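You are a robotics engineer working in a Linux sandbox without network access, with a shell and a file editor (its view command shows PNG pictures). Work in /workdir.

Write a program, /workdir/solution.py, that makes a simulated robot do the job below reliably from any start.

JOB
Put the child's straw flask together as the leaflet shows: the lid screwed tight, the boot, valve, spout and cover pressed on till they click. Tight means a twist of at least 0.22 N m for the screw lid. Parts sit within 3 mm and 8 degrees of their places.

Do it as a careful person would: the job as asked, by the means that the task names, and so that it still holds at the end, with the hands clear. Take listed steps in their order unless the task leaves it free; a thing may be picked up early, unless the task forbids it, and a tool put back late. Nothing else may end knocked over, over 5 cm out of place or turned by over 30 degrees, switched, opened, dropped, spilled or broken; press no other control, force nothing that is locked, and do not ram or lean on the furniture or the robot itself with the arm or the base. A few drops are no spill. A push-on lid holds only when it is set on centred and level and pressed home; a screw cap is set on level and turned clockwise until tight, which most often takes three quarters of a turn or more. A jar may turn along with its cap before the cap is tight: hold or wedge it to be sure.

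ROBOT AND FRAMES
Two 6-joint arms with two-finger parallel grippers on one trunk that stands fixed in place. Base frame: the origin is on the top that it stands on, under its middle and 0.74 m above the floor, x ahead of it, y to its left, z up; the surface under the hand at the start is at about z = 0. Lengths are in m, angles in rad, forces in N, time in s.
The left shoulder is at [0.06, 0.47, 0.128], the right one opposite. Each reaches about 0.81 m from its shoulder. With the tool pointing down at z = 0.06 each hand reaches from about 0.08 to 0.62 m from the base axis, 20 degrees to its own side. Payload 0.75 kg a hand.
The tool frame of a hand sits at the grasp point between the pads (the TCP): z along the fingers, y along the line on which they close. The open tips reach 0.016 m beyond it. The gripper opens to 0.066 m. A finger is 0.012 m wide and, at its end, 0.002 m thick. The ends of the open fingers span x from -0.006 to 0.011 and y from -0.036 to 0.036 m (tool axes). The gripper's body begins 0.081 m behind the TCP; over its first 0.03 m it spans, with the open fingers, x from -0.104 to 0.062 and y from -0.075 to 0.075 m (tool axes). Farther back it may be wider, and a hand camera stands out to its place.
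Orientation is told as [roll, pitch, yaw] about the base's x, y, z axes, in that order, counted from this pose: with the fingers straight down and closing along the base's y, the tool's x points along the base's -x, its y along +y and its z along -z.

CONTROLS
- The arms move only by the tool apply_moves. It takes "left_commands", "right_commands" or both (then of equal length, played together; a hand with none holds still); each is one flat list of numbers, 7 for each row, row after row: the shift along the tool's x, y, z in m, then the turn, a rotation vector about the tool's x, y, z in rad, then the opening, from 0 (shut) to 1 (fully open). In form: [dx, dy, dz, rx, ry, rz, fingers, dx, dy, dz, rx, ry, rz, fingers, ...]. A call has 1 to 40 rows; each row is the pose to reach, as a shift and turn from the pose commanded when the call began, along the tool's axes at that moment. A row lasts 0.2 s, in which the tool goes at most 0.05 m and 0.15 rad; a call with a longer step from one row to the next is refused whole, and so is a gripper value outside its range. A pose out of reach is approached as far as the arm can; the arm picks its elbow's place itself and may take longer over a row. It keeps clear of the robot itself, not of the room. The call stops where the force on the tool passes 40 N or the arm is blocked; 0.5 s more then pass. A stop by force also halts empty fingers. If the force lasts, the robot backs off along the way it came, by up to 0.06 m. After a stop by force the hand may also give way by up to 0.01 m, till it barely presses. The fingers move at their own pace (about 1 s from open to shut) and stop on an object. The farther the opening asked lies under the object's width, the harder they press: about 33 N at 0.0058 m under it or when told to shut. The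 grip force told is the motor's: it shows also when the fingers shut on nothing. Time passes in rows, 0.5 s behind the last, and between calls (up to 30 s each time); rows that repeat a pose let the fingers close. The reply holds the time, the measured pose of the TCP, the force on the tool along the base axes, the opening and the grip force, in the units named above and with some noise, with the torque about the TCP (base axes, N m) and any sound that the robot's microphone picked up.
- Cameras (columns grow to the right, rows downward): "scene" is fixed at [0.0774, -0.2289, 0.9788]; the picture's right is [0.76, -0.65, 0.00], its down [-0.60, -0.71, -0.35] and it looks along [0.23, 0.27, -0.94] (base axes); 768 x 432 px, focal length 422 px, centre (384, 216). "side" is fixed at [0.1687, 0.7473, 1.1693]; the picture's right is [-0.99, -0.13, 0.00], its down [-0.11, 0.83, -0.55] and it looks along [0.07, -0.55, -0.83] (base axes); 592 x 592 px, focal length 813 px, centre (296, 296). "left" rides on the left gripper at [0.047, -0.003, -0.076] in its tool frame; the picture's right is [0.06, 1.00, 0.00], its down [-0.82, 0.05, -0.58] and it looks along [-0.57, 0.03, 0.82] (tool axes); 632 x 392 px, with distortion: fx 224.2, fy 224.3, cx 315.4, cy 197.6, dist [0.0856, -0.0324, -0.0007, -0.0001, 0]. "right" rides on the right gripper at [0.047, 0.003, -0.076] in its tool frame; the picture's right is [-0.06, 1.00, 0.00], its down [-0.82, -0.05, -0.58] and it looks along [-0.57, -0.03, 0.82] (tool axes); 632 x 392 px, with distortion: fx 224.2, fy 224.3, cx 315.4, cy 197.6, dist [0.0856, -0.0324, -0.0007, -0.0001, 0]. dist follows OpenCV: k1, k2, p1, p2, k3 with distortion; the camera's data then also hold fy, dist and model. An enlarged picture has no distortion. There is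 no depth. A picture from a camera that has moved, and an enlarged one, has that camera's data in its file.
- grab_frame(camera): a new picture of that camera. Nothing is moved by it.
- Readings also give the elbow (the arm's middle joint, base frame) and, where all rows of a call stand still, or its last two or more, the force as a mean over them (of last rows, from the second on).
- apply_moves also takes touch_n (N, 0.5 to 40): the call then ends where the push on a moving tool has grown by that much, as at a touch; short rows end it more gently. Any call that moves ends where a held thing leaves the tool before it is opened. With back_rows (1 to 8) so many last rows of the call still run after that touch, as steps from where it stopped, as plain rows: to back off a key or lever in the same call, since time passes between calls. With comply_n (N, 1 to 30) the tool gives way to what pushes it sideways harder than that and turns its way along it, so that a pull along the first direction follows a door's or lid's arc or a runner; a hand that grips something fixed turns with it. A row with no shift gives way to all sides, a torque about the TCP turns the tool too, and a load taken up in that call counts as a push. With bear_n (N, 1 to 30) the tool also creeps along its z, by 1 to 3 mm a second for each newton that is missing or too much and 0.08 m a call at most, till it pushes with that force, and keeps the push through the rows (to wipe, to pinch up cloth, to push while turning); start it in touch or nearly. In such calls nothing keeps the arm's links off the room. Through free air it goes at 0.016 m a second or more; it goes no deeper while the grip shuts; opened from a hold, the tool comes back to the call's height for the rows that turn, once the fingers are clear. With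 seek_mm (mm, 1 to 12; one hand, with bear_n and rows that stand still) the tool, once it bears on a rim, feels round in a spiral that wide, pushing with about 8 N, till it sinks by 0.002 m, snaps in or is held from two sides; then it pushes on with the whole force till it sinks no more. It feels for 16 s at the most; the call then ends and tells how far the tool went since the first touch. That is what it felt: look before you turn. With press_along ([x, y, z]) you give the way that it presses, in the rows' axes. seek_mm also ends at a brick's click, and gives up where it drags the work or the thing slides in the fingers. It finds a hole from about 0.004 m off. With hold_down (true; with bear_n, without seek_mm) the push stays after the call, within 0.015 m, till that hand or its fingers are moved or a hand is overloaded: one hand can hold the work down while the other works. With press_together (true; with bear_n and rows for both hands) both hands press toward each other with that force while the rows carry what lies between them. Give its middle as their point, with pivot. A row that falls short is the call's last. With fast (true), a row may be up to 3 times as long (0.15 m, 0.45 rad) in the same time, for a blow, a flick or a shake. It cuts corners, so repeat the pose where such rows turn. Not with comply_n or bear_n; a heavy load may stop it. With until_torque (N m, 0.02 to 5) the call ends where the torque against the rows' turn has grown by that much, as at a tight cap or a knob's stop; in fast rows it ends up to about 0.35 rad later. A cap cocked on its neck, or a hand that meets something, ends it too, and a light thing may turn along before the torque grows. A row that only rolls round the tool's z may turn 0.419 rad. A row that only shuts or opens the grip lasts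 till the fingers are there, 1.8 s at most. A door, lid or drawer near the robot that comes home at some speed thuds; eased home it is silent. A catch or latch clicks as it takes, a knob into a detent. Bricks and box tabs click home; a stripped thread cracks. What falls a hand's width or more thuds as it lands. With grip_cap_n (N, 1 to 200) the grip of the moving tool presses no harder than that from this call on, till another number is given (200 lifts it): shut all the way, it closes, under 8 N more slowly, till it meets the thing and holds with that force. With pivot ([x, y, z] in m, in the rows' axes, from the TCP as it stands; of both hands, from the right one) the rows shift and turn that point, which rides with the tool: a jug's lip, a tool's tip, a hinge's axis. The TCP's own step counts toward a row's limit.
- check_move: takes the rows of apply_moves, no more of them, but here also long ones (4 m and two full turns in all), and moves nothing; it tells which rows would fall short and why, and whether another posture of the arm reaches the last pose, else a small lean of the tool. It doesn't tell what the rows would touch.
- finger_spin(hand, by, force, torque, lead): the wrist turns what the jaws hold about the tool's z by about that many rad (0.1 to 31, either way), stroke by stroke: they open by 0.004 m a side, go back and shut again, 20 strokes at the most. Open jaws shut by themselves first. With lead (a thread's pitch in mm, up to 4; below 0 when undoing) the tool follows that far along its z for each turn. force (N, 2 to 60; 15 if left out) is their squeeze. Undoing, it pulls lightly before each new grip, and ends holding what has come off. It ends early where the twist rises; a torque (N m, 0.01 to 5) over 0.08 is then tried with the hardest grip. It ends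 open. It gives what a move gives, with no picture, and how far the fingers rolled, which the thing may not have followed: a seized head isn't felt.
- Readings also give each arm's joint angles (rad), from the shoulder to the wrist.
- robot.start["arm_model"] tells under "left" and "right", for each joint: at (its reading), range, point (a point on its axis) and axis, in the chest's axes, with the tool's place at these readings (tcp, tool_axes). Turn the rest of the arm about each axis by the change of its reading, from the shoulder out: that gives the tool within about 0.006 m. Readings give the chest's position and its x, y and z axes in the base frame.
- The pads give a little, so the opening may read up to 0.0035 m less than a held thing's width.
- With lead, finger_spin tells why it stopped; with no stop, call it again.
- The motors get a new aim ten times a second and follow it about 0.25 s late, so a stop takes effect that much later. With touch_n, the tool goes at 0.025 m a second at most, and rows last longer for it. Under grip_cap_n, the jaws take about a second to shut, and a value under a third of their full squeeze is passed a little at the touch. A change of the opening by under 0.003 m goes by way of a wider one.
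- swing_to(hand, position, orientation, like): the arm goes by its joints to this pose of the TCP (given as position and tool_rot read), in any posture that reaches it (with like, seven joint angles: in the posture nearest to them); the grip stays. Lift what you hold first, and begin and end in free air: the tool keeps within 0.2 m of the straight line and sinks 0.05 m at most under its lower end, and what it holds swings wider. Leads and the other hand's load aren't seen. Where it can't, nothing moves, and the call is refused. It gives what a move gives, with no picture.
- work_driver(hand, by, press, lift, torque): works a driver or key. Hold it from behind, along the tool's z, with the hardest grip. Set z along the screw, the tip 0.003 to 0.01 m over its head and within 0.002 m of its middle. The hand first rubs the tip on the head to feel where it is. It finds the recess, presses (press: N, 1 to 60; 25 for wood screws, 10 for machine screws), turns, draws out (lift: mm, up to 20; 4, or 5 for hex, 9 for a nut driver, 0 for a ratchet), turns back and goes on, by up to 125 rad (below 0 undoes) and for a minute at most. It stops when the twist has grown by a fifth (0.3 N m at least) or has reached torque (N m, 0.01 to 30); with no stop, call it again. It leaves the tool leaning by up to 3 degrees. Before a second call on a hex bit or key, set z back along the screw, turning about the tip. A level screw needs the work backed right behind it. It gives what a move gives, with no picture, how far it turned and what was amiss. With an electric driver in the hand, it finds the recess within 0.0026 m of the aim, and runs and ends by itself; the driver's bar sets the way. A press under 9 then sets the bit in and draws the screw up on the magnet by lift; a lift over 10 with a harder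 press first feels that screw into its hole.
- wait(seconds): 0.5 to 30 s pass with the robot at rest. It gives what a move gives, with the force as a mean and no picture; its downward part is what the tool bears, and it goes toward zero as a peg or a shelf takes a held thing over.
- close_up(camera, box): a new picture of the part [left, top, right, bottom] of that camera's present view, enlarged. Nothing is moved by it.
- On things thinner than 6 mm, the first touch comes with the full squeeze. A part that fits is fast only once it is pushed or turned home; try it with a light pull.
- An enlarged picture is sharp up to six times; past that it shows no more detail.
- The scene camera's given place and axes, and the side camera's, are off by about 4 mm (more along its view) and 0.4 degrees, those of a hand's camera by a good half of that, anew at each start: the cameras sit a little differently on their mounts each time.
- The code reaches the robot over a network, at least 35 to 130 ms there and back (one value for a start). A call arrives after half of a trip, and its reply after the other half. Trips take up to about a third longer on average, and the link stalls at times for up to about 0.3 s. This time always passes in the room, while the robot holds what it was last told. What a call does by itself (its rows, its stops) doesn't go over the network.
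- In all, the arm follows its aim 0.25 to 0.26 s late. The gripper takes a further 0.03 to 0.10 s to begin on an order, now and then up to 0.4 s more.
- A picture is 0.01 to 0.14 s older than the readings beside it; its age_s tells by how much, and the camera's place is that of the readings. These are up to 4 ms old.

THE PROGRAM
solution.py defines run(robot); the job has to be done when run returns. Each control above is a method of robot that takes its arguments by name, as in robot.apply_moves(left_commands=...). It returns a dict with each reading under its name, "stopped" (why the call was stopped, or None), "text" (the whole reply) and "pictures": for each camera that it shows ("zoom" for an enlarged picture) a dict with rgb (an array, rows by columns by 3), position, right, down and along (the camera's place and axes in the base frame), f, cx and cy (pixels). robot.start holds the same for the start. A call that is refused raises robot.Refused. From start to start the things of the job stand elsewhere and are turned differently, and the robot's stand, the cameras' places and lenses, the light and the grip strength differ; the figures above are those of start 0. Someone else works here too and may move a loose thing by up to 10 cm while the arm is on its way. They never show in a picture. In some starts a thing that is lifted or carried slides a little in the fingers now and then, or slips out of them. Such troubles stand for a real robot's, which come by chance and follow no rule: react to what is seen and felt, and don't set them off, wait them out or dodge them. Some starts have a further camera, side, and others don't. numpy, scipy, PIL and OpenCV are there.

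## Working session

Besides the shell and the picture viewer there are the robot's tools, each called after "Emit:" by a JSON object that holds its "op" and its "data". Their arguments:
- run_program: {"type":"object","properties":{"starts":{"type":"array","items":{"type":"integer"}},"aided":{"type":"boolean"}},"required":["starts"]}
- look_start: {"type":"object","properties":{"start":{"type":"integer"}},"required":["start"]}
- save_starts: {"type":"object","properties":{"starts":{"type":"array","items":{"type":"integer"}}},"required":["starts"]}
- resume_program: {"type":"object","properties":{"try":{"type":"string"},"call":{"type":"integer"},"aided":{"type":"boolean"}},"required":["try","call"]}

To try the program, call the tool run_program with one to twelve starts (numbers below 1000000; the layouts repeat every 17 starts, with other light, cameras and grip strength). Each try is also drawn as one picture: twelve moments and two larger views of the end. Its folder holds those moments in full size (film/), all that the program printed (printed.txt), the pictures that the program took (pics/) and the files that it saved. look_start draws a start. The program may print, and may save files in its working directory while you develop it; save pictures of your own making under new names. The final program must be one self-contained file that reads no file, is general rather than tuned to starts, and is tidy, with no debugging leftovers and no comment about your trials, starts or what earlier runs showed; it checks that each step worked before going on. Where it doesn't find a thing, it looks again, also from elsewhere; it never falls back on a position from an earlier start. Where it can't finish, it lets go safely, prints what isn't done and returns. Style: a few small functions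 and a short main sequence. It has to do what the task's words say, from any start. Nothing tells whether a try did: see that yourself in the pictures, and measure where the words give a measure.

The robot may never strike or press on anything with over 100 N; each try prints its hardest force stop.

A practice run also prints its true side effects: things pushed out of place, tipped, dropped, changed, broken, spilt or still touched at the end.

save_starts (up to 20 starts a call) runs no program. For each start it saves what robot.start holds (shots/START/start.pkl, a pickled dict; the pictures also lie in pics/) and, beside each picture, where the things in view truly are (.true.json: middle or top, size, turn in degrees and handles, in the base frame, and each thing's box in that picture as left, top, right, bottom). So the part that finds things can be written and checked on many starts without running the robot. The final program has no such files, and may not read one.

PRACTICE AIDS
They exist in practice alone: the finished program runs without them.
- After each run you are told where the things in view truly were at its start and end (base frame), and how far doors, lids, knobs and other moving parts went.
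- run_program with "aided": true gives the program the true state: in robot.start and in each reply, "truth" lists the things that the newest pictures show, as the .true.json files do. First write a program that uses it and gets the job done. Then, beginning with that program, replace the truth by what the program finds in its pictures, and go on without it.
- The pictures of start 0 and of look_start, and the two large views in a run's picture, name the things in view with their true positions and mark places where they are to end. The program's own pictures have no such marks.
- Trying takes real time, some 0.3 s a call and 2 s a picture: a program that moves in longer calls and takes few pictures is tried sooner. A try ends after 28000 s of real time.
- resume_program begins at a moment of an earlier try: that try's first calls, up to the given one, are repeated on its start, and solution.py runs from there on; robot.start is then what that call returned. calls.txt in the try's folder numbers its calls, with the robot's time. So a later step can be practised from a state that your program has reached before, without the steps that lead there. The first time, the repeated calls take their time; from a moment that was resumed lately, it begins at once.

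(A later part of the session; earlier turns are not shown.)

```bash
cd /workdir && cat src/d_arm.py src/e_hand.py
```

```text
# ---------------------------------------------------------------- one arm

SHOULDER = dict(left=np.array([.06, .47, .128]), right=np.array([.06, -.47, .128]))
SIGNS = dict(left=np.array([-1, 1, 1, -1, 1, -1]), right=np.ones(6))
UPPER_ARM, FOREARM, HAND = np.array([.06, 0, .3]), .3, .1997
CAMERA = np.array([.047, 0, -.076])
FULL_OPENING = .066
STIFFNESS = np.array([43, 265, 227, 10, 37, 10.4])         # of the joints, in N m per rad
LINK_DOUBT = np.array([[5, 3, 1.5, 6, 7, 12], [1, 1, 1, 11, 5, 10], [1, 1, 1, 3, 4, 8], [1, 1, 1, 11, 27, 35],
                       [1, 1, .5, 4, 10, 20], [.5, 1, 1, 9, 8, 40], [.7, .7, .7, 5, 5, 8]]).ravel() / 1000


def links(side, q, errors=None):
    """The frames of the arm's base and six links at joint angles q, each shifted and turned by its error."""
    p, R, frames = SHOULDER[side], LEVEL, []
    chain = zip((LEVEL, rz(q[0]), ry(q[1]), ry(q[2]), rz(q[3]), ry(q[4]), rz(q[5])),
                (0 * UP, 0 * UP, UPPER_ARM, FOREARM * UP, 0 * UP, 0 * UP, HAND * UP))
    for i, (joint, link) in enumerate(chain):
        R = R @ joint
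        p = p + R @ link
        if errors is not None:
            p, R = p + R @ errors[6 * i:6 * i + 3], R @ turn(errors[6 * i + 3:6 * i + 6])
        frames.append((p, R))
    return frames


def joints_for(side, p, R):
    """The joint angles that put the tool at (p, R), or None where it is out of reach."""
    w = p - HAND * R[:, 2] - SHOULDER[side]
    upper, slant = np.linalg.norm(UPPER_ARM), np.arctan2(UPPER_ARM[0], UPPER_ARM[2])
    c = (w @ w - upper ** 2 - FOREARM ** 2) / (2 * upper * FOREARM)
    if abs(c) > .995:
        return None
    waist, bend = np.arctan2(w[1], w[0]), np.arccos(c)
    lift = np.arctan2(np.hypot(w[0], w[1]), w[2]) - np.arctan2(FOREARM * np.sin(bend), upper + FOREARM * np.cos(bend))
    M = (rz(waist) @ ry(lift + bend)).T @ R
    way = np.copysign(1, M[0, 2])
    return np.array([waist, lift - slant, bend + slant, np.arctan2(way * M[1, 2], way * M[0, 2]),
                     way * np.arccos(np.clip(M[2, 2], -1, 1)), np.arctan2(way * M[2, 1], -way * M[2, 0])])


def bearing(side, p):
    return np.arctan2(p[1] - SHOULDER[side][1], p[0] - SHOULDER[side][0])


def pointing(side, p, pitch=0., heading=0.):
    """The tool's axes at p: fingers down, leant away from the shoulder by pitch, then turned by heading."""
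    return rz(bearing(side, p) + heading) @ ry(np.pi - pitch)


class Arm:
    """Moves one arm by its true pose: the read pose corrected by what its camera has taught it."""

    def __init__(self, robot, side):
        self.robot, self.side = robot, side
        self.errors, self.mount = np.zeros(len(LINK_DOUBT)), np.zeros(3)
        self.grip, self.heard = 1., ''
        self.sense(robot.start)
        self.aim = self.resting_aim()

    def sense(self, reply):
        side = self.side
        self.read = (np.array(reply[side + '_position']),
                     Rotation.from_euler('xyz', reply[side + '_tool_rot']).as_matrix() @ ry(np.pi))
        self.q = joints_for(side, *self.read)
        if self.q is None:
            self.q = np.delete(reply[side + '_joint angles'], 2) * SIGNS[side]
        self.opening, self.force = reply[side + '_opening'], np.array(reply[side + '_force'])
        self.torque, self.stopped = np.array(reply[side + '_wrist_torque']), reply.get('stopped')
        self.heard += str(reply.get('heard', ''))
        return reply

    def pose(self, q=None):
        return links(self.side, self.q if q is None else q, self.errors)[-1]

    def solve(self, p, R):
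        """The joint readings at which the tool truly is at (p, R)."""
        want_p, want_R = p, R
        for _ in range(4):
            q = joints_for(self.side, want_p, want_R)
            if q is None:
                raise Trouble('a place is out of reach')
            got_p, got_R = self.pose(q)
            want_p, want_R = want_p + p - got_p, R @ got_R.T @ want_R
        return q

    def slack(self, q):
        """How far each joint's aim lies from it at rest, and how far either way friction holds it."""
        band = .003 + .04 * np.linalg.norm((links(self.side, q)[3][0] - SHOULDER[self.side])[:2])
        return np.array([0, -band - .002, -.005, 0, -.002, 0]), np.array([.004, band, .009, .004, .005, .004]) * .7

    def resting_aim(self):
        return self.q + self.slack(self.q)[0]

    def send(self, aims, grip=None, **options):
        """Command these joint aims, one per row."""
        self.grip = self.grip if grip is None else grip
        for first in range(0, len(aims), 40):
            p0, R0 = links(self.side, self.aim)[-1]
            rows = []
            for self.aim in aims[first:first + 40]:
                p, R = links(self.side, self.aim)[-1]
                rows += [*((p - p0) @ R0), *angle(R0.T @ R), self.grip]
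            reply = self.sense(self.robot.apply_moves(**{self.side + '_commands': [float(x) for x in rows]}, **options))
            if self.stopped or np.linalg.norm(p - self.read[0]) > .03 and 'out of reach' in reply['text']:
                self.aim, self.stopped = self.resting_aim(), self.stopped or 'out of reach'
                return

    def follow(self, path, grip=None):
        """Take the joints through path in free air, leading each by its friction."""
        last, aims = self.q, []
        lag, band = self.slack(last)
        lead = np.clip(self.aim - last - lag, -2.5 * band, 2.5 * band)
        self.aim = last + lag + lead
        for q in path:
            lag, band = self.slack(q)
            lead, last = np.clip(lead + 4 * (q - last), np.minimum(-band, lead), np.maximum(band, lead)), q
            aims.append(q + lag + lead)
        self.send(aims, grip)
        if self.stopped:
            raise Trouble(f'the {self.side} arm was stopped: {self.stopped}')

    def line(self, p, R, step=.025):
        """Joint waypoints on the straight way to (p, R)."""
        p0, R0 = self.pose()
        v = angle(R @ R0.T)
        n = int(max(np.linalg.norm(p - p0) / step, np.linalg.norm(v) / .1)) + 1
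        return [self.solve(p0 + (p - p0) * t, turn(v * t) @ R0) for t in np.arange(1, n + 1) / n]

    def glide(self, p, R, step=.025, grip=None):
        self.follow(self.line(p, R, step), grip)

    def miss(self, p, R, point):
        """How far a point that rides with the tool is from where the pose (p, R) would put it."""
        now_p, now_R = self.pose()
        return p + R @ point - now_p - now_R @ point

    def settle(self, p, R, point=0 * UP, within=.0005, height=.0015, tries=8):
        """Creep to (p, R) until the point is within so much of its place, sideways and in height."""
        for _ in range(tries):
            miss = self.miss(p, R, point)
            trace('miss', miss)
            if np.hypot(*miss[:2]) < within and abs(miss[2]) < height and np.linalg.norm(angle(R @ self.pose()[1].T)) < .012:
                return True
            self.glide(p, R, .01)
        return False

    def strain(self, point, force):
        """How far the joints must aim beyond their place to push with this force at this point."""
        frames = links(self.side, self.q, self.errors)
        return np.array([R[:, k] @ np.cross(point - p, force) for (p, _), (_, R), k
                         in zip(frames, frames[1:], (2, 1, 1, 2, 1, 2))]) / STIFFNESS

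    def press(self, point, newtons):
        """Push straight down at this point for a moment."""
        (p, R), rest = self.pose(), self.resting_aim()
        lead = self.slack(self.q)[1] * np.clip((self.solve(p - UP * .002, R) - self.q) / .002, -1, 1)
        strain = self.strain(point, -UP * newtons)
        self.send([rest + lead + strain * share for share in (.2, .45, .7, .9, 1, 1, 1, 1, .5)] + [rest])

    def relax(self):
        """Stop pushing on anything."""
        self.send([(self.aim + self.resting_aim()) / 2, self.resting_aim()])

    def fingers(self, opening, **options):
        """Open or shut the fingers to this width and wait for them."""
        self.send([self.aim] * 2, float(np.clip(opening / FULL_OPENING, 0, 1)), **options)


# ---------------------------------------------------------------- an arm with its camera

def zoom_on(robot, camera, pic, points, margin):
    """An enlarged picture of these points, which pic tells where to find; None if they are out of view."""
    size, uv = np.array(pic['rgb'].shape[1::-1]), project(pic, points)
    low, high = np.clip(uv.min(0) - margin, 0, size), np.clip(uv.max(0) + margin, 0, size)
    if (high - low).min() < 8:
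        return None
    half = np.maximum((high - low) / 2, size / 12)
    middle = np.clip((low + high) / 2, half, size - half)
    return robot.close_up(camera=camera, box=[int(x) for x in np.r_[middle - half, middle + half]])['pictures']['zoom']


class Camera:
    """A fixed camera."""

    def __init__(self, robot, name):
        self.robot, self.name, self.lens = robot, name, robot.start['pictures'][name]

    def picture(self, points=None, margin=0):
        pic = None if points is None else zoom_on(self.robot, self.name, self.lens, points, margin)
        return pic or self.robot.grab_frame(camera=self.name)['pictures'][self.name]


class Hand(Arm):
    """An arm that learns its link errors, with a Kalman filter, from the parts that it looks at."""

    def __init__(self, robot, side):
        super().__init__(robot, side)
        pic, (p, R) = robot.start['pictures'][side], self.read
        self.lens, self.eye, self.eye_axes = pic, (pic['position'] - p) @ R, R.T @ self.axes(pic)
        self.doubt = np.diag(np.r_[LINK_DOUBT, np.zeros(5)] ** 2)
        self.part = self.held = self.view = None

    @staticmethod
    def axes(pic):
        return np.column_stack([pic['right'], pic['down'], pic['along']])

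    def placed(self, pic, pose=None):
        """The picture with the camera's true place in it."""
        p, R = pose or self.pose()
        right, down, along = (R @ self.eye_axes).T
        keep = {k: pic[k] for k in ('rgb', 'f', 'fy', 'cx', 'cy', 'dist') if k in pic}
        return dict(keep, position=p + R @ (self.eye + self.mount), right=right, down=down, along=along)

    def faces(self, point, p, R):
        """Whether the camera has this point well in view, and not behind a finger, with the tool at (p, R)."""
        x, y, z = (point - p) @ R - self.eye
        return .02 < -x / z < .5 or .02 < -x / z < 1.1 and abs(y) < .02

    def picture(self, points=None, margin=0):
        """A new picture, enlarged on the points if there are any."""
        pic = None if points is None else zoom_on(self.robot, self.side, self.placed(self.lens), points, margin)
        pic = pic or self.robot.grab_frame(camera=self.side)['pictures'][self.side]
        R = self.axes(pic) @ self.eye_axes.T
        q = joints_for(self.side, pic['position'] - R @ self.eye, turn(angle(R)))
        self.q = self.q if q is None else q
        return self.placed(pic)

    def seat_camera(self):
        """Find how the camera sits on the hand from where it sees the open fingers."""
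        shift, found = fingers_seen(self.picture(), *self.pose(), self.opening)
        if found > .7:
            self.mount = self.mount - shift @ self.pose()[1]
        return found > .7

    def watch(self, part):
        """Begin to follow a part."""
        self.part = part
        sideways, height = part.doubt, .001 if part.name in ('stack', 'straw') else .0005
        lean = .003 if part.upright() and part.name != 'straw' else .03
        self.doubt[-5:], self.doubt[:, -5:] = 0, 0
        self.doubt += np.diag(np.r_[LINK_DOUBT * .05, sideways, sideways, height, lean, lean] ** 2)

    def sensitivity(self):
        """How the watched part's seen pose changes with the link errors and its own pose."""
        columns, o, across_axis = [], self.part.o, self.part.R[:, :2]
        for p, R in links(self.side, self.q, self.errors):
            columns += [np.r_[-axis, 0, 0] for axis in R.T]
            columns += [np.r_[-np.cross(axis, o - p), -axis @ across_axis] for axis in R.T]
        return np.column_stack(columns + list(np.eye(5)))

    def look(self, others=()):
        """Look at the watched part, which others may hide, and learn from it. True if it was seen."""
        part, H = self.part, self.sensitivity()
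        expected = H @ self.doubt @ H.T
        top = np.column_stack([LEVEL, np.cross(part.R[:, :2].T, part.R[:, 2] * part.shape.height * .7).T])
        at_top, lean = top @ expected @ top.T, .004 + np.sqrt(expected[3:, 3:].trace())
        sight = part.at(part.shape.height) - self.placed(self.lens)['position']
        spread = .003 + 2.5 * np.sqrt(np.linalg.eigvalsh(at_top).max())
        depth_spread = 3 / np.sqrt(unit(sight) @ np.linalg.solve(at_top, unit(sight)))
        pic = self.picture(part.points(), 3 + spread / np.linalg.norm(sight) * self.lens['f'])
        veil = Veil(pic, [*others, self.carried()] if self.held else others, *self.pose(), self.opening)
        found, o, R, information = locate(pic, part.shape, part.o, part.R, spread, depth_spread, lean, veil)
        trace('look', self, part, pic, veil, found, o, R, spread, depth_spread, lean)
        if found < .6:
            return False
        change = np.r_[o - part.o, np.cross(part.R[:, 2], R[:, 2]) @ part.R[:, :2]]
        noise = np.linalg.inv(information + np.eye(5)) + np.diag([.0002, .0002, .0003, .003, .003]) ** 2
        inverse = np.linalg.inv(expected + noise)
        trace('chi', change @ inverse @ change)
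        if change @ inverse @ change > 25:
            return False
        gain = self.doubt @ H.T @ inverse
        step, self.doubt = gain @ change, self.doubt - gain @ H @ self.doubt
        self.errors = self.errors + step[:-5]
        part.o, part.R = part.o + step[-5:-2], turn(part.R[:, :2] @ step[-2:]) @ part.R
        part.doubt = max(.004, np.sqrt(self.doubt[-5:-3, -5:-3].trace()))
        self.view = self.placed(pic)
        if part.loop is not None:
            aim_loop(self.view, part)
        return True

    def carried(self):
        """The held part where it is now; self.held has it in the tool's frame."""
        return self.held.moved(*self.pose())

    def take_hold(self, part):
        p, R = self.pose()
        self.held = part.moved(-p @ R, R.T)

    def measure(self, part, spread, lean, others=()):
        """The part where a new picture shows it, near the pose that it has; None if it is not seen there."""
        pic = self.picture(part.points(), 3 + spread * 6 * self.lens['f'])
        veil = Veil(pic, others, *self.pose(), self.opening)
        found, o, R, _ = locate(pic, part.shape, part.o, part.R, spread, spread, lean, veil)
        trace('hold', self, part, pic, veil, found, o, R, spread, spread, lean)
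        return part.placed(o, R) if found > .6 else None

    def check_hold(self):
        """Measure how the held part sits in the fingers. True if it was seen there."""
        seen = self.measure(self.carried(), .012, .04)
        if seen:
            self.take_hold(seen)
        return bool(seen)

    def tool_for(self, o, axis, R):
        """The tool pose, turned as little as can be from R, that puts the held part's foot at o along axis."""
        R = between(R @ self.held.R[:, 2], axis) @ R
        return o - R @ self.held.o, R
```

```bash
cd /workdir && cat src/f_room.py src/g_find.py src/h_plan.py
```

```text
# ---------------------------------------------------------------- keeping clear

FINGER_POINTS = np.vstack([block(xs, ys, (z, z)) for xs, ys, z in (
    ((-2, 8), (0, 2), 16), ((-7, 11), (1, 8), 0), ((-13, 16), (3, 16), -20), ((-20, 22), (4, 35), -40), ((-27, 28), (6, 42), -60))])
BODY_POINTS = np.vstack([block((-32, 32), (-75, 75), (-105, -81)), block((35, 65), (-14, 14), (-90, -66)),
                         block((-111, -45), (-30, 30), (-130, -81)), block((-40, 40), (-40, 40), (-220, -125))])
FOREARM_SKIN = np.array([(0, y, z) for y, z in ((0, -.04), (.035, -.02), (-.035, -.02))])
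POLE = [(0, 0, .052, .08), (0, 0, .04, .14), (-.015, 0, .04, 2), (-.07, 0, .05, 2)]       # posts are (x, y, radius, top)
BASES = [(.06, y, radius, top) for y in (.47, -.47) for radius, top in ((.112, .105), (.07, .2))]
TALLEST = .27


class Room:
    """What stands on the table. Beyond the ground on which parts were seen there may be anything."""

    def __init__(self):
        self.parts, self.ground = {}, [np.array([(x, y, 0) for x in (-.2, .22) for y in (-.6, .6)])]
        self.fence = None

    def add(self, part):
        self.parts[part.name] = part
        self.ground.append(circle(part.shape.radius + .028, 12) + part.o)
        self.fence = ConvexHull(np.vstack(self.ground)[:, :2]).equations

    def near(self, part, distance):
        return [other for other in self.parts.values() if other is not part and apart(other.o, part.o) < distance]

    def posts(self, *ignore):
        return np.array([*POLE, *BASES, *(post for name, part in self.parts.items() if name not in ignore for post in part.posts())])

    def clearance(self, P, posts):
        """The least distance from the points P to the posts, the table and the unknown ground."""
        x, y, radius, top = posts.T
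        gaps = [np.maximum(np.hypot(P[:, :1] - x, P[:, 1:2] - y) - radius, P[:, 2:] - top).min(), 10 * (P[:, 2].min() + .002)]
        if self.fence is not None:
            inside = -(P[:, :2] @ self.fence[:, :2].T + self.fence[:, 2]).max(1)
            gaps.append(np.maximum(inside + .4 * P[:, 2], P[:, 2] - TALLEST).min())
        return min(gaps)


def hand_points(opening, held=None):
    """Points on a hand and on what it holds, in the tool's frame."""
    finger = FINGER_POINTS + [0, opening / 2, 0]
    return np.vstack([finger, finger * [1, -1, 1], BODY_POINTS, *([held.points()] if held else [])])


def forearm_points(side, q):
    """Points along the underside and the flanks of the forearm."""
    waist = rz(q[0])
    elbow, along = SHOULDER[side] + waist @ ry(q[1]) @ UPPER_ARM, waist @ ry(q[1] + q[2])[:, 2]
    return (elbow + along * np.arange(.1, .31, .04)[:, None, None] + FOREARM_SKIN @ waist.T).reshape(-1, 3)


def allowed(q, spare=0):
    """Whether a posture is within the joints' ranges, with the elbow over the table; spare, up to 1, narrows them."""
    if q is None:
        return False
    low, high = np.array([[-2.7, -.85, .5, -1.3, -1.55, -2.88], [2.7, 1.6, 2.8, 1.3, 2.15, 2.88]])
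    margin = spare * np.array([.1, .08, .27, .15, .08, .12])
    return ((low + margin < q).all() and (q < high - np.minimum(margin, .1)).all() and abs(q[4]) > .2 + .1 * spare
            and np.sin(-q[1]) * abs(np.sin(q[0])) < .45 - .04 * spare)


def reaches(side, p, R):
    return allowed(joints_for(side, p, R), 1)


def sweep(corners):
    """Joint waypoints through these postures."""
    path = []
    for a, b in zip(corners, corners[1:]):
        n = int(max(abs(b - a)[:3].sum() / .07, abs(b - a).sum() / .12)) + 1
        path += [a + (b - a) * t for t in np.arange(1, n + 1) / n]
    return path


def lifts(hand, p, R, gap):
    """Postures from the pose (p, R) straight up, as far as the arm gets without coming closer to anything."""
    chain = [hand.solve(p, R)]
    for rise in np.arange(.02, .3, .02):
        if not allowed(joints_for(hand.side, p + UP * rise, R), .3):
            break
        q = hand.solve(p + UP * rise, R)
        if gap(q) < min(.01, gap(chain[0]) - .003):
            break
        chain.append(q)
    return chain


def detours(a, b):
    """Postures round about the straight way between two postures, with the tool leaning as it does there."""
    swerves = [(waist, lift, bend, 0, -lift - bend, 0) for waist in (-.25, 0, .25)
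               for lift, bend in ((-.25, .3), (-.3, .1), (-.6, .6), (-.6, .3), (-.9, .7), (.2, -.4), (0, -.4))]
    return [q for t in (0, .5, 1) for q in a + (b - a) * t + swerves if allowed(q)]


def cheapest(nodes, costs, goal, gap):
    """The cheapest way from the first node to the goal; links not in costs cost more the closer they pass things."""
    lengths = np.linalg.norm((nodes[:, None] - nodes) * [.4, .4, .3, .08, .08, .05], axis=2) + .02
    free = np.array([gap(q) > .006 for q in nodes])
    graph = np.where(free[:, None] & free, lengths, np.inf)
    graph[tuple(np.array(list(costs)).T)] = list(costs.values())
    while True:
        before, way = dijkstra(graph, indices=0, return_predecessors=True)[1], [goal]
        while way[0] > 0:
            way.insert(0, before[way[0]])
        fresh = [link for link in zip(way, way[1:]) if link not in costs]
        if way[0] < 0 or not fresh:
            return list(nodes[way]) if way[0] == 0 else None
        for a, b in fresh:
            gaps = np.array([gap(q) for q in sweep([nodes[a], nodes[b]])] + [gap(nodes[a])])
            crowding = 10 * np.mean(ramp(gaps, .03, .005) ** 2) * lengths[a, b] + .3 * ramp(gaps.min(), .025, .005)
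            graph[a, b] = costs[a, b] = lengths[a, b] + crowding if gaps.min() > .006 else np.inf


def travel(room, hand, p, R):
    """Go up, across and down to (p, R), on a short way that keeps well clear of everything."""
    opening = hand.opening if hand.held else max(hand.opening, hand.grip * FULL_OPENING)
    points, posts, gaps = hand_points(opening, hand.held), room.posts(), {}

    def gap(q):
        if q.tobytes() not in gaps:
            at, axes = hand.pose(q)
            P = np.vstack([points @ axes.T + at, forearm_points(hand.side, q)])
            gaps[q.tobytes()] = min(room.clearance(P, posts), P[:, 2].min() + .005)
        return gaps[q.tobytes()]

    up, down = lifts(hand, *hand.pose(), gap), lifts(hand, p, R, gap)[::-1]
    goal = len(up + down) - 1
    costs = {(0, 0): np.inf, **{(i, i + 1): .03 for i in range(goal) if i != len(up) - 1}}
    way = cheapest(np.array(up + down + detours(up[0], down[-1])), costs, goal, gap)
    if not way:
        raise Trouble(f'the {hand.side} hand has no clear way')
    trace('travel', hand, min(gap(q) for q in sweep(way)[3:-3] or way), len(way))
    hand.follow(sweep(way))


# ---------------------------------------------------------------- finding things

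def on_level(pic, through, z):
    """Where the camera's ray through a point comes down to the height z."""
    eye = pic['position']
    return eye + (through - eye) * (z - eye[2]) / min(through[2] - eye[2], -1e-6)


def resting(part, fallen):
    """The ways in which a part can rest on the table: as it belongs and, if it may have fallen, on its side."""
    rests = [part.placed(UP * STRAW_FOOT * (part.name == 'straw'), LEVEL)]
    if fallen and part.shape.height > part.shape.radius:
        rests += [part.placed(UP * part.shape.radius, rz(a) @ ry(np.pi / 2)) for a in np.arange(0, 2 * np.pi, .26)]
    return rests


def shifted(pic, rest, through):
    """The resting part, moved over the table until the picture shows its middle in line with a point."""
    middle = rest.at(rest.shape.height / 2)
    return rest.moved(on_level(pic, through, middle[2]) - middle, LEVEL)


def spots(pic, rests):
    """The likeliest poses of a part in a wide picture, the best first."""
    (rows, columns), shape, matches = pic['rgb'].shape[:2], rests[0].shape, []
    for u in np.linspace(32, columns - 32, columns // 64 + 1):
        for v in np.linspace(32, rows - 32, rows // 64 + 1):
            ray = pic['along'] + ((u - pic['cx']) * pic['right'] + (v - pic['cy']) * pic['down']) / pic['f']
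            parts = [shifted(pic, rest, pic['position'] + ray) for rest in rests]
            if not (-.35 < parts[0].o[0] < .8 and abs(parts[0].o[1]) < .75):
                continue
            uv = project(pic, np.vstack([part.points() for part in parts]))
            tile = cropped(pic, 1, np.maximum(uv.min(0) - 40, 0).astype(int), np.maximum(uv.max(0) + 40, 1).astype(int))
            for part in parts if layer(tile, shape.tints[0]).max() > .5 else ():
                for pixels in (34, 8):
                    found = search(tile, shape, part.o, part.R, pixels * ((part.o - pic['position']) @ pic['along']) / pic['f'])
                    for _, o in found:
                        part = shifted(pic, part, o + part.R[:, 2] * shape.height / 2)
                matches += [(score, part) for score, _ in found if score > .3]
    kept = []
    for _, part in sorted(matches, key=lambda match: -match[0]):
        if all(apart(part.o, other.o) > .025 or part.R[:, 2] @ other.R[:, 2] < .5 for other in kept):
            kept.append(part)
    return kept


def on_paper(pic, part):
    """From 0 to 1: how much the ground about a part looks like the leaflet and not like the table."""
    def coolness(P):
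        rgb = sample(pic, 'soft', P)
        rgb = rgb[(rgb.max(1) > 100) & (rgb.min(1) > .55 * rgb.max(1))]
        return np.median(rgb[:, 2] / rgb[:, 0]) if len(rgb) else np.nan

    around = np.vstack([circle(part.shape.radius + gap, 48) for gap in (.008, .016, .024)]) + part.o * [1, 1, 0]
    return ramp(np.nan_to_num(coolness(around) - coolness(block((50, 350), (-350, 350), (0, 0)))), .035, .08)


def recognise(camera, pic, rests):
    """The part as enlarged pictures of its likeliest spots show it, or None."""
    best = .72, None
    for part in spots(pic, rests)[:4]:
        distance = np.linalg.norm(part.o - pic['position'])
        zoom = camera.picture(part.points(), .025 / distance * pic['f'])
        in_holder = part.name == 'straw' and part.upright()
        veil = Veil(zoom, [Part('holder', part.o * [1, 1, 0], shape=HOLDER)] if in_holder else ())
        lean = .03 if in_holder or isinstance(camera, Hand) else .005
        found, o, R, _ = locate(zoom, part.shape, part.o, part.R, .02, .06 * distance, lean if part.upright() else .1, veil)
        seen = part.placed(o, R)
        score = found - .2 * on_paper(pic, part) - .2 * ramp(abs(o[2] - part.o[2]) / distance, .05, .15)
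        trace('spot', camera, part, zoom, veil, found, o, R, score)
        if score > best[0]:
            axes = part.R if part.upright() else between(part.R[:, 2], unit(R[:, 2] * [1, 1, 0])) @ part.R
            best = score, shifted(zoom, part.placed(part.o, axes), seen.at(seen.shape.height / 2))
            if seen.loop is not None:
                aim_loop(zoom, seen)
                best[1].R = between(seen.R[:, 2], UP) @ seen.R
        if score > .85:
            break
    return best[1]


# ---------------------------------------------------------------- planning

PAD = np.array([.003, 0, .0105])                           # the point of the tool that goes on a part's axis
VIEW_OFFSETS = ((.06, 0), (.03, .06), (.03, -.06), (0, .07), (0, -.07), (-.03, .05), (-.03, -.05), (0, 0))
Grasp = namedtuple('Grasp', 'hand R')


def opening_for(part):
    return min(FULL_OPENING, part.facts.width + .02)


def grip_point(part, R):
    """Where the tool, with the axes R, must be to grip the part."""
    p = part.at(part.facts.grip) - R @ PAD
    return p + UP * max(0, .002 - (FINGER_POINTS @ R.T + p)[:, 2].min())


def hovering(part, R):
    """Where the tool is straight over its grip on the part, with the fingertips clear of its top."""
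    return np.r_[grip_point(part, R)[:2], part.points()[:, 2].max() + .023]


def viewpoints(room, hand, part, R, up=.063):
    """Clear places this high over a part from which the empty hand, with the axes R, sees it; the best first."""
    back, side = unit(R[:, :2].T * [1, 1, 0]) * (.3 + up / .09)
    places = [hovering(part, R) + UP * up + back * b + side * s for b, s in VIEW_OFFSETS]
    points, posts = hand_points(FULL_OPENING), room.posts()
    return [p for p in places if hand.faces(part.at(part.shape.height / 2), p, R) and merit(room, hand, [p], R, points, posts) > 1]


def side_views(foot, R):
    """Two places for a held part's foot, about this one, from which the camera sees past it to what is below."""
    back = unit(R[:, 0] * [1, 1, 0]) * (-.018 - .06 * R[2, 0])
    return [foot + back + unit(R[:, 1] * [1, 1, 0]) * y for y in (.075, -.06)]


def merit(room, hand, places, R, points, posts):
    """How well the hand can be at all these places with the axes R: 0 if it cannot, over 1 if it can with some to spare."""
    postures = [joints_for(hand.side, p, R) for p in places]
    if not all(allowed(q) for q in postures):
        return 0
    gap = min(room.clearance(np.vstack([points @ R.T + p, forearm_points(hand.side, q)]), posts) for p, q in zip(places, postures))
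    roomy = gap > .007 and all(allowed(q, 1) for q in postures)
    comfort = min(gap, .018) - .03 * np.arccos(-R[2, 2]) - .0015 * abs(postures[0][5]) - .006 * abs(postures[0][3])
    return (gap > .001) * (.5 + roomy + comfort)


def ranked(options, least=1):
    return [option for merit, option in sorted(options, key=lambda pair: -pair[0]) if merit > least]


def grasps(room, hands, part):
    """The ways to grip a part, the best first."""
    points, axis = hand_points(opening_for(part)), part.R[:, 2]
    posts = np.array([*room.posts(part.name), *part.loop_posts()])
    if part.upright():
        tools = [between(UP, axis) @ rz(a) @ ry(np.pi - pitch) for a in np.arange(0, 6.2, .2) for pitch in (-.6, -.45, -.3, 0, .15, .3, .45, .6)]
    else:
        tools = [rz(np.arctan2(axis[1], axis[0]) + a) @ ry(np.pi - pitch) for a in (0, np.pi) for pitch in np.arange(-.9, 1, .1)]
    return ranked((merit(room, hand, [grip_point(part, R), hovering(part, R), hovering(part, R) + UP * .04], R, points, posts), Grasp(hand, R))
                  for hand in hands for R in tools)


def seat_on(stack, name, height):
    """Where the foot of a part is, at this height, on its way down to its place on the stack."""
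    return stack.at(height) + (PEG_OFFSET * stack.peg if name == 'valve' else 0)


def suits(held, R, stack):
    """Whether the loop keeps out of the left hand's way, and the fingers out of the peg's, with the tool's axes R."""
    if held.name == 'ring':
        return R @ held.R[:, 0] @ unit((SHOULDER['left'] - stack.o) * [1, 1, 0]) < .2
    return held.name not in ('valve', 'spout') or abs(R[:, 1] @ stack.peg) < .38


def puts(room, hand, held, spot=None, least=0):
    """The tool's axes with which a held part can be stood on this spot, or else on the stack; the best first."""
    stack = room.parts['stack'] if spot is None else None
    points, posts = hand_points(opening_for(held), held), room.posts(held.name, stack and 'stack')
    options = []
    for a in np.arange(0, 6.2, .2):
        R = rz(a) @ between(held.R[:, 2], UP)
        if stack:
            over = stack.at(stack.shape.height + .015)
            feet = [seat_on(stack, held.name, held.facts.release), over, *side_views(over, R)]
        else:
            feet = [spot, spot + UP * .035]
        if not stack or suits(held, R, stack):
            options.append((merit(room, hand, [foot - R @ held.o for foot in feet], R, points, posts), R))
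    return ranked(options, least)


def first_route(room, options, part, spots=(None,)):
    """The best of these grasps with which the part can be stood on one of these spots, and that spot."""
    hopeless = set()
    for hand, R in options:
        held = part.moved(-grip_point(part, R) @ R, R.T)
        kind = hand.side, *held.R[:, 2 if part.loop is None else 0].round(1)
        for spot in spots if kind not in hopeless else ():
            if puts(room, hand, held, spot, 1):
                if viewpoints(room, hand, part, R):
                    return Grasp(hand, R), spot
                break
        else:
            hopeless.add(kind)
    return None


def steadying(site):
    """The left tool's axes and its places, from far to near, on its way to hold the flask from the side."""
    R = pointing('left', site, 1.5)
    way = unit(R[:, 2] * [1, 1, 0])
    return R, [site * [1, 1, 0] + UP * z - way * back for back, z in ((.13, .13), (.07, .09), (.04, .07), (.008, .07))]


def hinders(site, part):
    """Whether a loose part would be in the way of the work at this site."""
    if part.name in ('valve', 'spout', 'cover', 'holder'):
        R, places = steadying(site)
        P = np.vstack([hand_points(FULL_OPENING) @ R.T + p for p in places])
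        if any(np.maximum(np.hypot(P[:, 0] - x, P[:, 1] - y) - radius, P[:, 2] - top).min() < .012 for x, y, radius, top in part.posts()):
            return True
    room_needed = dict(flask=.058, holder=.085).get(part.name, .085)
    return part.name not in ('stack', 'straw') and any(apart(site, post) < room_needed + post[2] for post in part.posts())


def workable(room, site):
    """Whether both arms can work on a flask that stands here."""
    R, places = steadying(site)
    fixed = room.posts(*(name for name in room.parts if name != 'holder'))
    return (all(reaches('left', p, R) and room.clearance(hand_points(FULL_OPENING) @ R.T + p, fixed) > .012 for p in places)
            and all(reaches('right', p, pointing('right', p)) for z in (.12, .3) for p in circle(.03, 4) + site + UP * z)
            and room.clearance(np.vstack([circle(.11, 16) + UP * .21, circle(.06, 12)]) + site, fixed) > .015
            and not ('holder' in room.parts and hinders(site, room.parts['holder'])))


def choose_site(room, base):
    """Where to build: the workable place for the base that calls for the least moving about."""
    def effort(site):
        crowd = sum(hinders(site, part) for part in room.parts.values() if part is not base)
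        return crowd + .8 * (site is not here) + 2 * apart(site, (.24, -.15))

    here = base.o * [1, 1, 0]
    for site in sorted([here, *block((140, 440), (-300, 0), (0, 0))], key=effort):
        if workable(room, site):
            return site
    raise Trouble('there is no room to work')


def free_spots(room, part, site):
    """Places out of the way for a part that the right arm reaches, the nearest and roomiest first."""
    posts, options = room.posts(part.name), []
    for foot in block((0, 440), (-440, 60), (0, 0))[::2]:
        gap = room.clearance(circle(part.shape.radius, 8) + foot + UP * .025, posts)
        if gap > .03 and .2 < apart(foot, SHOULDER['right']) < .5 and not hinders(site, part.placed(foot, LEVEL)):
            options.append((min(gap, .04) + min(.07, *(apart(foot, post) - post[2] - part.shape.radius for post in posts))
                            - .05 * apart(foot, part.o), foot))
    return [foot for foot in ranked(options, -1) if apart(foot, site) > .13][:12]
```

```bash
cd /workdir && cat src/i_steps.py
```

```text
# ---------------------------------------------------------------- the work

ORDER = ('flask', 'ring', 'seal', 'lid', 'straw', 'valve', 'spout', 'cover')
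LOOKOUTS = ((.28, .47, -1.2), (.28, .47, -.2), (.25, .15, 0), (.25, .15, -1.6), (.25, .15, -2.8), (.25, .15, 1.5))
THREAD_PITCH, TIGHT_ENOUGH, TIGHT_AIM = .003, .3, .4       # m per turn; N m as read, friction included


class Job:
    """The two hands, the cameras, what is known of the table, and how far the flask is put together."""

    def __init__(self, robot):
        self.left, self.right = self.hands = [Hand(robot, side) for side in ('left', 'right')]
        self.cameras = [Camera(robot, name) for name in ('scene', 'side') if name in robot.start['pictures']]
        self.room, self.heights, self.site, self.turned = Room(), {}, None, 0.
        self.stack = stacked({}, Part('boot'))
        self.out, self.troubled = list(self.hands), False

    def build(self, name, height):
        self.heights[name] = height
        self.set_stack(stacked(self.heights, self.stack))

    def set_stack(self, stack):
        self.stack = stack
        self.room.add(stack)

    def note(self, part):
        """Enter where a part now stands."""
        if part.name == 'stack':
            return self.set_stack(part)
        self.room.add(part)
        if part.name == 'straw' and part.upright():
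            self.room.add(Part('holder', part.o * [1, 1, 0], shape=HOLDER))

    def use(self, hand):
        """Make way for this hand."""
        for other in self.out:
            if other is not hand:
                park(self.room, other)
        self.out = [hand] if hand else []


def lookout(hand, x, y, azimuth):
    """A high pose from which a hand looks this way; the place and way are the left hand's, mirrored for the right."""
    mirror = 1 if hand.side == 'left' else -1
    return np.array([x, y * mirror, .32]), rz(azimuth * mirror) @ ry(np.pi)


def park(room, hand):
    travel(room, hand, *lookout(hand, *LOOKOUTS[0]))


def get_ready(job):
    for hand in job.hands:
        hand.glide(*lookout(hand, *LOOKOUTS[0]), grip=1.)
        hand.seat_camera()
    job.out = []


def cameras(job):
    """Cameras to look with: the fixed ones, then the hands' from one place after another."""
    yield from job.cameras
    for place in LOOKOUTS:
        for hand in job.hands:
            p, R = lookout(hand, *place)
            if not hand.held and reaches(hand.side, p, R):
                job.use(hand)
                travel(job.room, hand, p, R)
                for part in sorted(job.room.parts.values(), key=lambda part: apart(part.o, p - R[:, 0] * .2))[:3]:
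                    if part.name != 'holder':
                        hand.watch(part)
                        hand.look()
                yield hand
                if place == LOOKOUTS[2]:
                    yield job.cameras[0]


def survey(job):
    """Find the stack and all loose parts afresh."""
    job.use(None)
    held = [hand.held.name for hand in job.hands if hand.held]
    wanted = [part for part in [job.stack, *(Part(name) for name in ORDER if name not in job.heights)] if part.name not in held]
    known = {part.name: job.room.parts.pop(part.name, None) for part in wanted}
    for camera in cameras(job):
        pic = camera.picture()
        for part in list(wanted):
            seen = recognise(camera, pic, resting(part, job.troubled))
            if seen:
                seen.doubt = .012 if camera in job.hands else .006
                job.note(seen)
                wanted.remove(part)
                trace('found', seen)
        if not wanted:
            return
        for part in wanted:
            if known[part.name]:
                job.room.parts.setdefault(part.name, known[part.name])
    raise Trouble('cannot find: ' + ', '.join(part.name for part in wanted))


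def approach(job, hand, part, R):
    """Look at a part from well over it, then from near by."""
    room, seen = job.room, 0
    hand.watch(part)
    for up, tries in (.063, 3), (.013, 2):
        for p in viewpoints(room, hand, part, R, up)[:tries]:
            travel(room, hand, p, R)
            if hand.look(room.near(part, .15)):
                seen += 1
                break
        if not seen:
            raise Trouble(f'the {part.name} is not where it was')


def close_on(job, hand, part, R, pad=PAD):
    """Look at a part, come down around it and shut the fingers."""
    job.use(hand)
    hand.grip, before = opening_for(part) / FULL_OPENING, copy(part)
    approach(job, hand, part, R)
    for other in job.room.near(part, .15):
        if other.doubt == before.doubt > part.doubt and apart(part.o, before.o) < .02:
            other.o = other.o + (part.o - before.o) * [1, 1, 0]
    R = between(before.R[:, 2], part.R[:, 2]) @ R
    p = grip_point(part, R) + R @ (PAD - pad)
    hand.settle(np.r_[p[:2], hovering(part, R)[2]], R, PAD, .001, .003)
    hand.glide(p + UP * .001, R, .01)
    hand.settle(p, R, PAD, .0012, .0015, 3)
    hand.fingers(0)
    trace('shut', hand, part)
    if not -.005 < hand.opening - part.facts.width < .003:
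        raise Trouble(f'the fingers missed the {part.name}')


def pick(job, part, grasp):
    close_on(job, grasp.hand, part, grasp.R)
    grasp.hand.take_hold(job.room.parts.pop(part.name))
    return grasp.hand


def still_holds(hand):
    """Measure the held part again, and make sure that it is there."""
    if not hand.check_hold() and abs(hand.opening - hand.held.facts.width) > .005:
        raise Trouble(f'the {hand.held.name} has left the fingers')


def let_go(hand):
    part, hand.held = hand.carried(), None
    hand.relax()
    hand.fingers(part.facts.width + .012)
    return part


def put_down(job, hand, spot):
    """Stand the held part on the table."""
    R = puts(job.room, hand, hand.held, spot)[0]
    travel(job.room, hand, *hand.tool_for(spot + UP * .035, UP, R))
    still_holds(hand)
    p, R = hand.tool_for(spot, UP, R)
    hand.glide(p + UP * .003, R, .01)
    hand.settle(p, R, hand.held.o, .003, .0015, 2)
    part = let_go(hand)
    part.o, part.R, part.doubt = part.o * [1, 1, 0], between(part.R[:, 2], UP) @ part.R, .005
    job.note(part)


def move(job, part, spots):
    """Carry a part to one of these spots. False if neither hand can."""
    route = first_route(job.room, grasps(job.room, job.hands, part), part, spots)
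    if route:
        put_down(job, pick(job, part, route[0]), route[1])
    return bool(route)


def move_aside(job, part):
    """Carry a part to a free spot, or else one of its neighbours."""
    for other in [part, *sorted(job.room.near(part, .12), key=lambda other: apart(other.o, part.o))]:
        if other.name not in ('holder', 'straw', 'stack') and move(job, other, free_spots(job.room, other, job.site)):
            return
    raise Trouble(f'no hand gets at the {part.name}')


def clear_site(job):
    """Have the stack stand where both arms can work on it, with nothing in their way."""
    for _ in range(8):
        if job.site is None or apart(job.site, job.stack.o) > .02:
            job.site = choose_site(job.room, job.stack)
        crowd = [part for part in job.room.parts.values() if hinders(job.site, part) and part.name != 'holder']
        trace('site', job.site, [part.name for part in crowd])
        if apart(job.site, job.stack.o) < .02 and not (crowd and job.turned < 1):
            return
        if crowd or not move(job, job.stack, [job.site]):
            move_aside(job, crowd[0] if crowd else job.stack)
    raise Trouble('the place for the work does not come clear')


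def fetch(job, name):
    """Get a part into a hand that can put it on the stack; by way of a free spot if need be."""
    for hand in job.hands:
        if hand.held:
            return hand
    for _ in range(4):
        part = job.room.parts[name]
        route = first_route(job.room, grasps(job.room, job.hands, part), part)
        if route:
            return pick(job, part, route[0])
        move_aside(job, part)
    raise Trouble(f'no hand can bring the {name}')


def find_peg(job, hand):
    """How well the hand's last view shows the lid's peg in each direction."""
    veil = Veil(hand.view, [job.stack, *([hand.carried()] if hand.held else [])], *hand.pose(), hand.opening)
    return peg_scores(hand.view, job.stack, circle(PEG_OFFSET, 180) + UP * FACTS['valve'].seat, veil)


def study(job, hand, poses, with_peg=False):
    """Look at the stack from these poses until it has been seen twice."""
    stack, scores = job.stack, []
    hand.watch(stack)
    for i, pose in enumerate(poses):
        travel(job.room, hand, *pose()) if i == 0 else hand.glide(*pose())
        if hand.held and i == 0:
            still_holds(hand)
        if hand.look(job.room.near(stack, .15)):
            scores.append(find_peg(job, hand) if with_peg else 0)
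        if len(scores) == 2:
            break
    else:
        raise Trouble('the flask is not where it was')
    if with_peg:
        scores = np.convolve(np.tile(np.nan_to_num(scores, nan=.4).mean(0), 3), [.25, .5, .25], 'same')[180:360]
        trace('peg', scores.argmax() * 2, scores.max().round(2), np.roll(scores, -scores.argmax())[12:-12].max().round(2))
        stack.peg = stack.R @ circle(1, 180)[scores.argmax()]


def line_up(job, hand):
    """Bring the held part just over its place on the stack; gives the tool's axes."""
    stack, name = job.stack, hand.held.name
    for _ in range(2):
        options = puts(job.room, hand, hand.held)
        if not options:
            raise Trouble(f'the {name} cannot be put on as it is held')
        R = options[0]
        study(job, hand, [lambda i=i, up=up: hand.tool_for(side_views(stack.at(stack.shape.height + up), R)[i], UP, R)
                          for up in (.015, .04) for i in (0, 1)], name == 'valve')
        if suits(hand.held, R, stack):
            break
    hand.glide(*hand.tool_for(seat_on(stack, name, stack.shape.height + .012), stack.R[:, 2], R), .015)
    still_holds(hand)
    if hand.held.shape.radius < .015:
        hand.look()
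    hand.settle(*hand.tool_for(seat_on(stack, name, hand.held.facts.entry + .004), stack.R[:, 2], R), hand.held.o, .0006, .002)
    return R


def lower(job, hand, R):
    """Let the held part down into its place and press it home if it clicks. False if it hangs up on the way."""
    stack, name, facts = job.stack, hand.held.name, hand.held.facts
    hand.heard = ''
    for height in sorted({max(facts.entry - .007, facts.release), facts.release}, reverse=True):
        p, R = hand.tool_for(seat_on(stack, name, height), stack.R[:, 2], R)
        hand.glide(p, R, .004 if facts.entry - height < .03 else .008)
        if hand.miss(p, R, hand.held.o)[2] < -.002 and 'snap' not in hand.heard:
            hand.glide(p, R, .004)
        trace('lower', hand, height, hand.miss(p, R, hand.held.o))
        if hand.miss(p, R, hand.held.o)[2] < -.0042 and 'snap' not in hand.heard:
            return False
    for newtons in (8, 14, 20) if facts.clicks else ():
        if 'snap' not in hand.heard:
            hand.press(hand.carried().o, newtons)
            trace('lower', hand, newtons, hand.miss(p, R, hand.held.o))
    return True


def push_home(job, hand, part):
    """Press on top of a part with the fingertips until it clicks."""
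    top = part.at(part.shape.height)
    R = between(hand.pose()[1][:, 2], -UP) @ hand.pose()[1]
    R = R if reaches(hand.side, top + UP * .04, R) else hand.pose()[1]
    tip = np.array([.003, 0, .016])
    hand.glide(np.r_[hand.pose()[0][:2], top[2] + .03], hand.pose()[1], .01)
    hand.fingers(.036 if part.name == 'flask' else 0)
    hand.settle(top + UP * .003 - R @ tip, R, tip, .001, .002)
    hand.glide(top - R @ tip, R, .002)
    for newtons in (15, 24, 32):
        if 'snap' not in hand.heard:
            hand.press(top, newtons)
            trace('lower', hand, newtons, hand.miss(top - R @ tip, R, tip))


def sits(job, hand, part):
    """Whether the hand, drawn back, sees the part in this pose on the stack."""
    R = hand.pose()[1]
    travel(job.room, hand, viewpoints(job.room, hand, part, R)[0], R)
    seen = hand.measure(part, .006, .04, [job.stack])
    if not seen:
        return False
    height = .7 * part.shape.height if part.name != 'straw' else part.shape.height
    eye = hand.placed(hand.lens)['position']
    ways = np.column_stack([part.R[:, 2], unit(eye - seen.at(height))])
    along = np.linalg.lstsq(ways, seen.at(height) - part.at(height), rcond=None)[0]
    aside = np.linalg.norm(seen.at(height) - part.at(height) - ways @ along)
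    trace('sits', part.name, along * 1e3, round(aside * 1e3, 1), np.degrees(np.arccos(min(1, seen.R[:, 2] @ part.R[:, 2]))).round(1))
    return abs(along[0]) < .004 and aside < .004 and seen.R[:, 2] @ part.R[:, 2] > np.cos(.11)


def mount(job, name):
    """Put one part in its place on the stack."""
    clear_site(job)
    hand, facts = fetch(job, name), FACTS[name]
    job.use(hand)
    for _ in range(3):
        R = line_up(job, hand)
        if lower(job, hand, R):
            break
        hand.glide(*hand.tool_for(seat_on(job.stack, name, job.stack.shape.height + .02), UP, R), .01)
    else:
        raise Trouble(f'the {name} hangs up')
    part = let_go(hand)
    part = part.placed(seat_on(job.stack, name, facts.release if name == 'lid' else facts.seat), between(part.R[:, 2], job.stack.R[:, 2]) @ part.R)
    job.room.parts[name] = part
    if facts.clicks and 'snap' not in hand.heard:
        push_home(job, hand, part)
    done = 'snap' in hand.heard if facts.clicks else sits(job, hand, part)
    if not done:
        raise Trouble(f'the {name} is not home')
    job.room.parts.pop(name)
    if name == 'ring':
        job.stack.R = part.R
    job.build(name, facts.seat)


def stroke(job, by, step, **options):
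    """Turn the lid clockwise with a light push, following its thread."""
    hand = job.right
    (p, R), start = hand.pose(), hand.q
    rest = start + hand.slack(start)[0] + hand.strain(p, -UP * 9)
    way = hand.solve(p - UP * THREAD_PITCH * by / (2 * np.pi), R) - start + [0, 0, 0, 0, 0, by]
    n = int(by / step) + 1
    hand.send([rest + way * k / n for k in range(1, n + 1)], **options)
    job.turned += hand.q[5] - start[5]
    job.stack.o = (hand.pose()[0] + hand.pose()[1] @ LID_PAD) * [1, 1, 0]
    trace('stroke', hand, job.turned)
    return hand.stopped


def lid_pose(job, heading):
    """The right tool's pose for a grip on the lid."""
    height = FACTS['lid'].grip + max(TIGHT_LID, FACTS['lid'].seat - THREAD_PITCH * job.turned / (2 * np.pi))
    R = pointing('right', job.stack.o, 0, heading)
    return job.stack.at(height) - R @ LID_PAD, R


def regrip(job, heading):
    hand, (p, R) = job.right, lid_pose(job, heading)
    hand.relax()
    hand.fingers(FULL_OPENING)
    hand.follow(sweep([hand.q, hand.solve(p + UP * .003, hand.pose()[1]), hand.solve(p + UP * .003, R)]))
    hand.settle(p, R, LID_PAD, .001, .002, 4)
    hand.fingers(0)
    if abs(hand.opening - FACTS['lid'].width) > .004:
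        raise Trouble('the fingers missed the lid')


def steady_flask(job):
    """Grip the flask from the side with the left hand."""
    hand, stack = job.left, job.stack.placed(job.stack.o, job.stack.R)
    hand.grip = 1.
    hand.watch(stack)
    job.out = list(job.hands)
    R, places = steadying(stack.o)
    travel(job.room, hand, places[0], R)
    seen = hand.look()
    hand.glide(steadying(stack.o)[1][1], R)
    if not hand.look() and not seen:
        raise Trouble('the left hand does not see the flask')
    hand.settle(steadying(stack.o)[1][2], R, PAD, .0015, .003, 4)
    hand.look()
    hand.settle(steadying(stack.o)[1][3], R, PAD, .0012, .003, 3)
    hand.fingers(0)
    if abs(hand.opening - FACTS['flask'].width) > .004:
        raise Trouble('the left fingers missed the flask')


def tighten(job):
    """Turn on in small steps until the wrist reads the full twist; gives the highest reading."""
    hand, highest = job.right, 0
    for _ in range(10):
        hand.send([hand.aim + [0, 0, 0, 0, 0, .012 * min(k, 3)] for k in range(1, 8)])
        highest = max(highest, abs(hand.torque[2]))
        trace('stroke', hand, job.turned)
        if highest > TIGHT_AIM:
            break
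    return highest


def withdraw(job):
    """Open both hands and take them away from the flask."""
    for hand in job.right, job.left:
        if not hand.held and hand in job.out:
            hand.relax()
            hand.fingers(max(hand.grip * FULL_OPENING, hand.opening + .02))
            p, R = hand.pose()
            if R[2, 2] > -.2:
                hand.follow(hand.line(p - R[:, 2] * .09 + UP * .015, R, .015))
            elif p[2] < .2:
                hand.glide(p + UP * .04, R, .015)


LID_PAD = PAD * [.3, 1, 1]


def screw_lid(job):
    """Run the lid down with the right hand, then twist it tight while the left holds the flask."""
    clear_site(job)
    stack = job.stack
    lid = stack.placed(stack.o, stack.R)
    lid.facts = FACTS['lid']._replace(grip=(lid_pose(job, 0)[0])[2] - PAD[2])
    facing = bearing('left', stack.o) + np.pi - bearing('right', stack.o)
    heading = lambda: 2.8 if job.turned < 8 else facing + .9
    job.room.parts['stack'] = lid
    close_on(job, job.right, lid, lid_pose(job, heading())[1], LID_PAD)
    job.set_stack(stack.placed(lid.o, lid.R))
    while job.turned < 8:
        if stroke(job, min(5.65, 11.4 - job.turned), .143):
            raise Trouble('the lid does not turn')
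        regrip(job, heading())
    job.build('lid', TIGHT_LID + .0005)
    steady_flask(job)
    for _ in range(9):
        if stroke(job, 1.8, .046, until_torque=.15) and tighten(job) > TIGHT_ENOUGH:
            break
        regrip(job, facing + .9)
    else:
        raise Trouble('the lid does not come tight')
    withdraw(job)
    job.build('lid', TIGHT_LID)


def find_lid_peg(job):
    """Look at the screwed lid from two sides, and find its peg."""
    stack, R = job.stack, pointing('right', job.stack.o)
    job.use(job.right)
    study(job, job.right, [lambda p=p: (p, R) for p in viewpoints(job.room, job.right, stack, R, .04)[1:]], True)


def attempt(job, step, *args):
    """Do a step; where it goes wrong, draw back, look at the table afresh and try again."""
    trace('step', job, step.__name__, args)
    for tries in range(7):
        try:
            if tries:
                withdraw(job)
                survey(job)
            return step(job, *args)
        except (Trouble, job.left.robot.Refused) as trouble:
            print(f'{trouble}')
            trace('trouble', job)
            job.troubled = True
            for hand in job.hands:
                if hand.held and (hand.opening < hand.held.facts.width - .005 or 'left the tool' in str(hand.stopped)):
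                    hand.held = None
    raise Trouble('too many tries')


def run(robot):
    job = Job(robot)
    attempt(job, get_ready)
    attempt(job, survey)
    for name in ORDER:
        attempt(job, mount, name)
        if name == 'lid':
            attempt(job, screw_lid)
            attempt(job, find_lid_peg)
    job.use(None)
```

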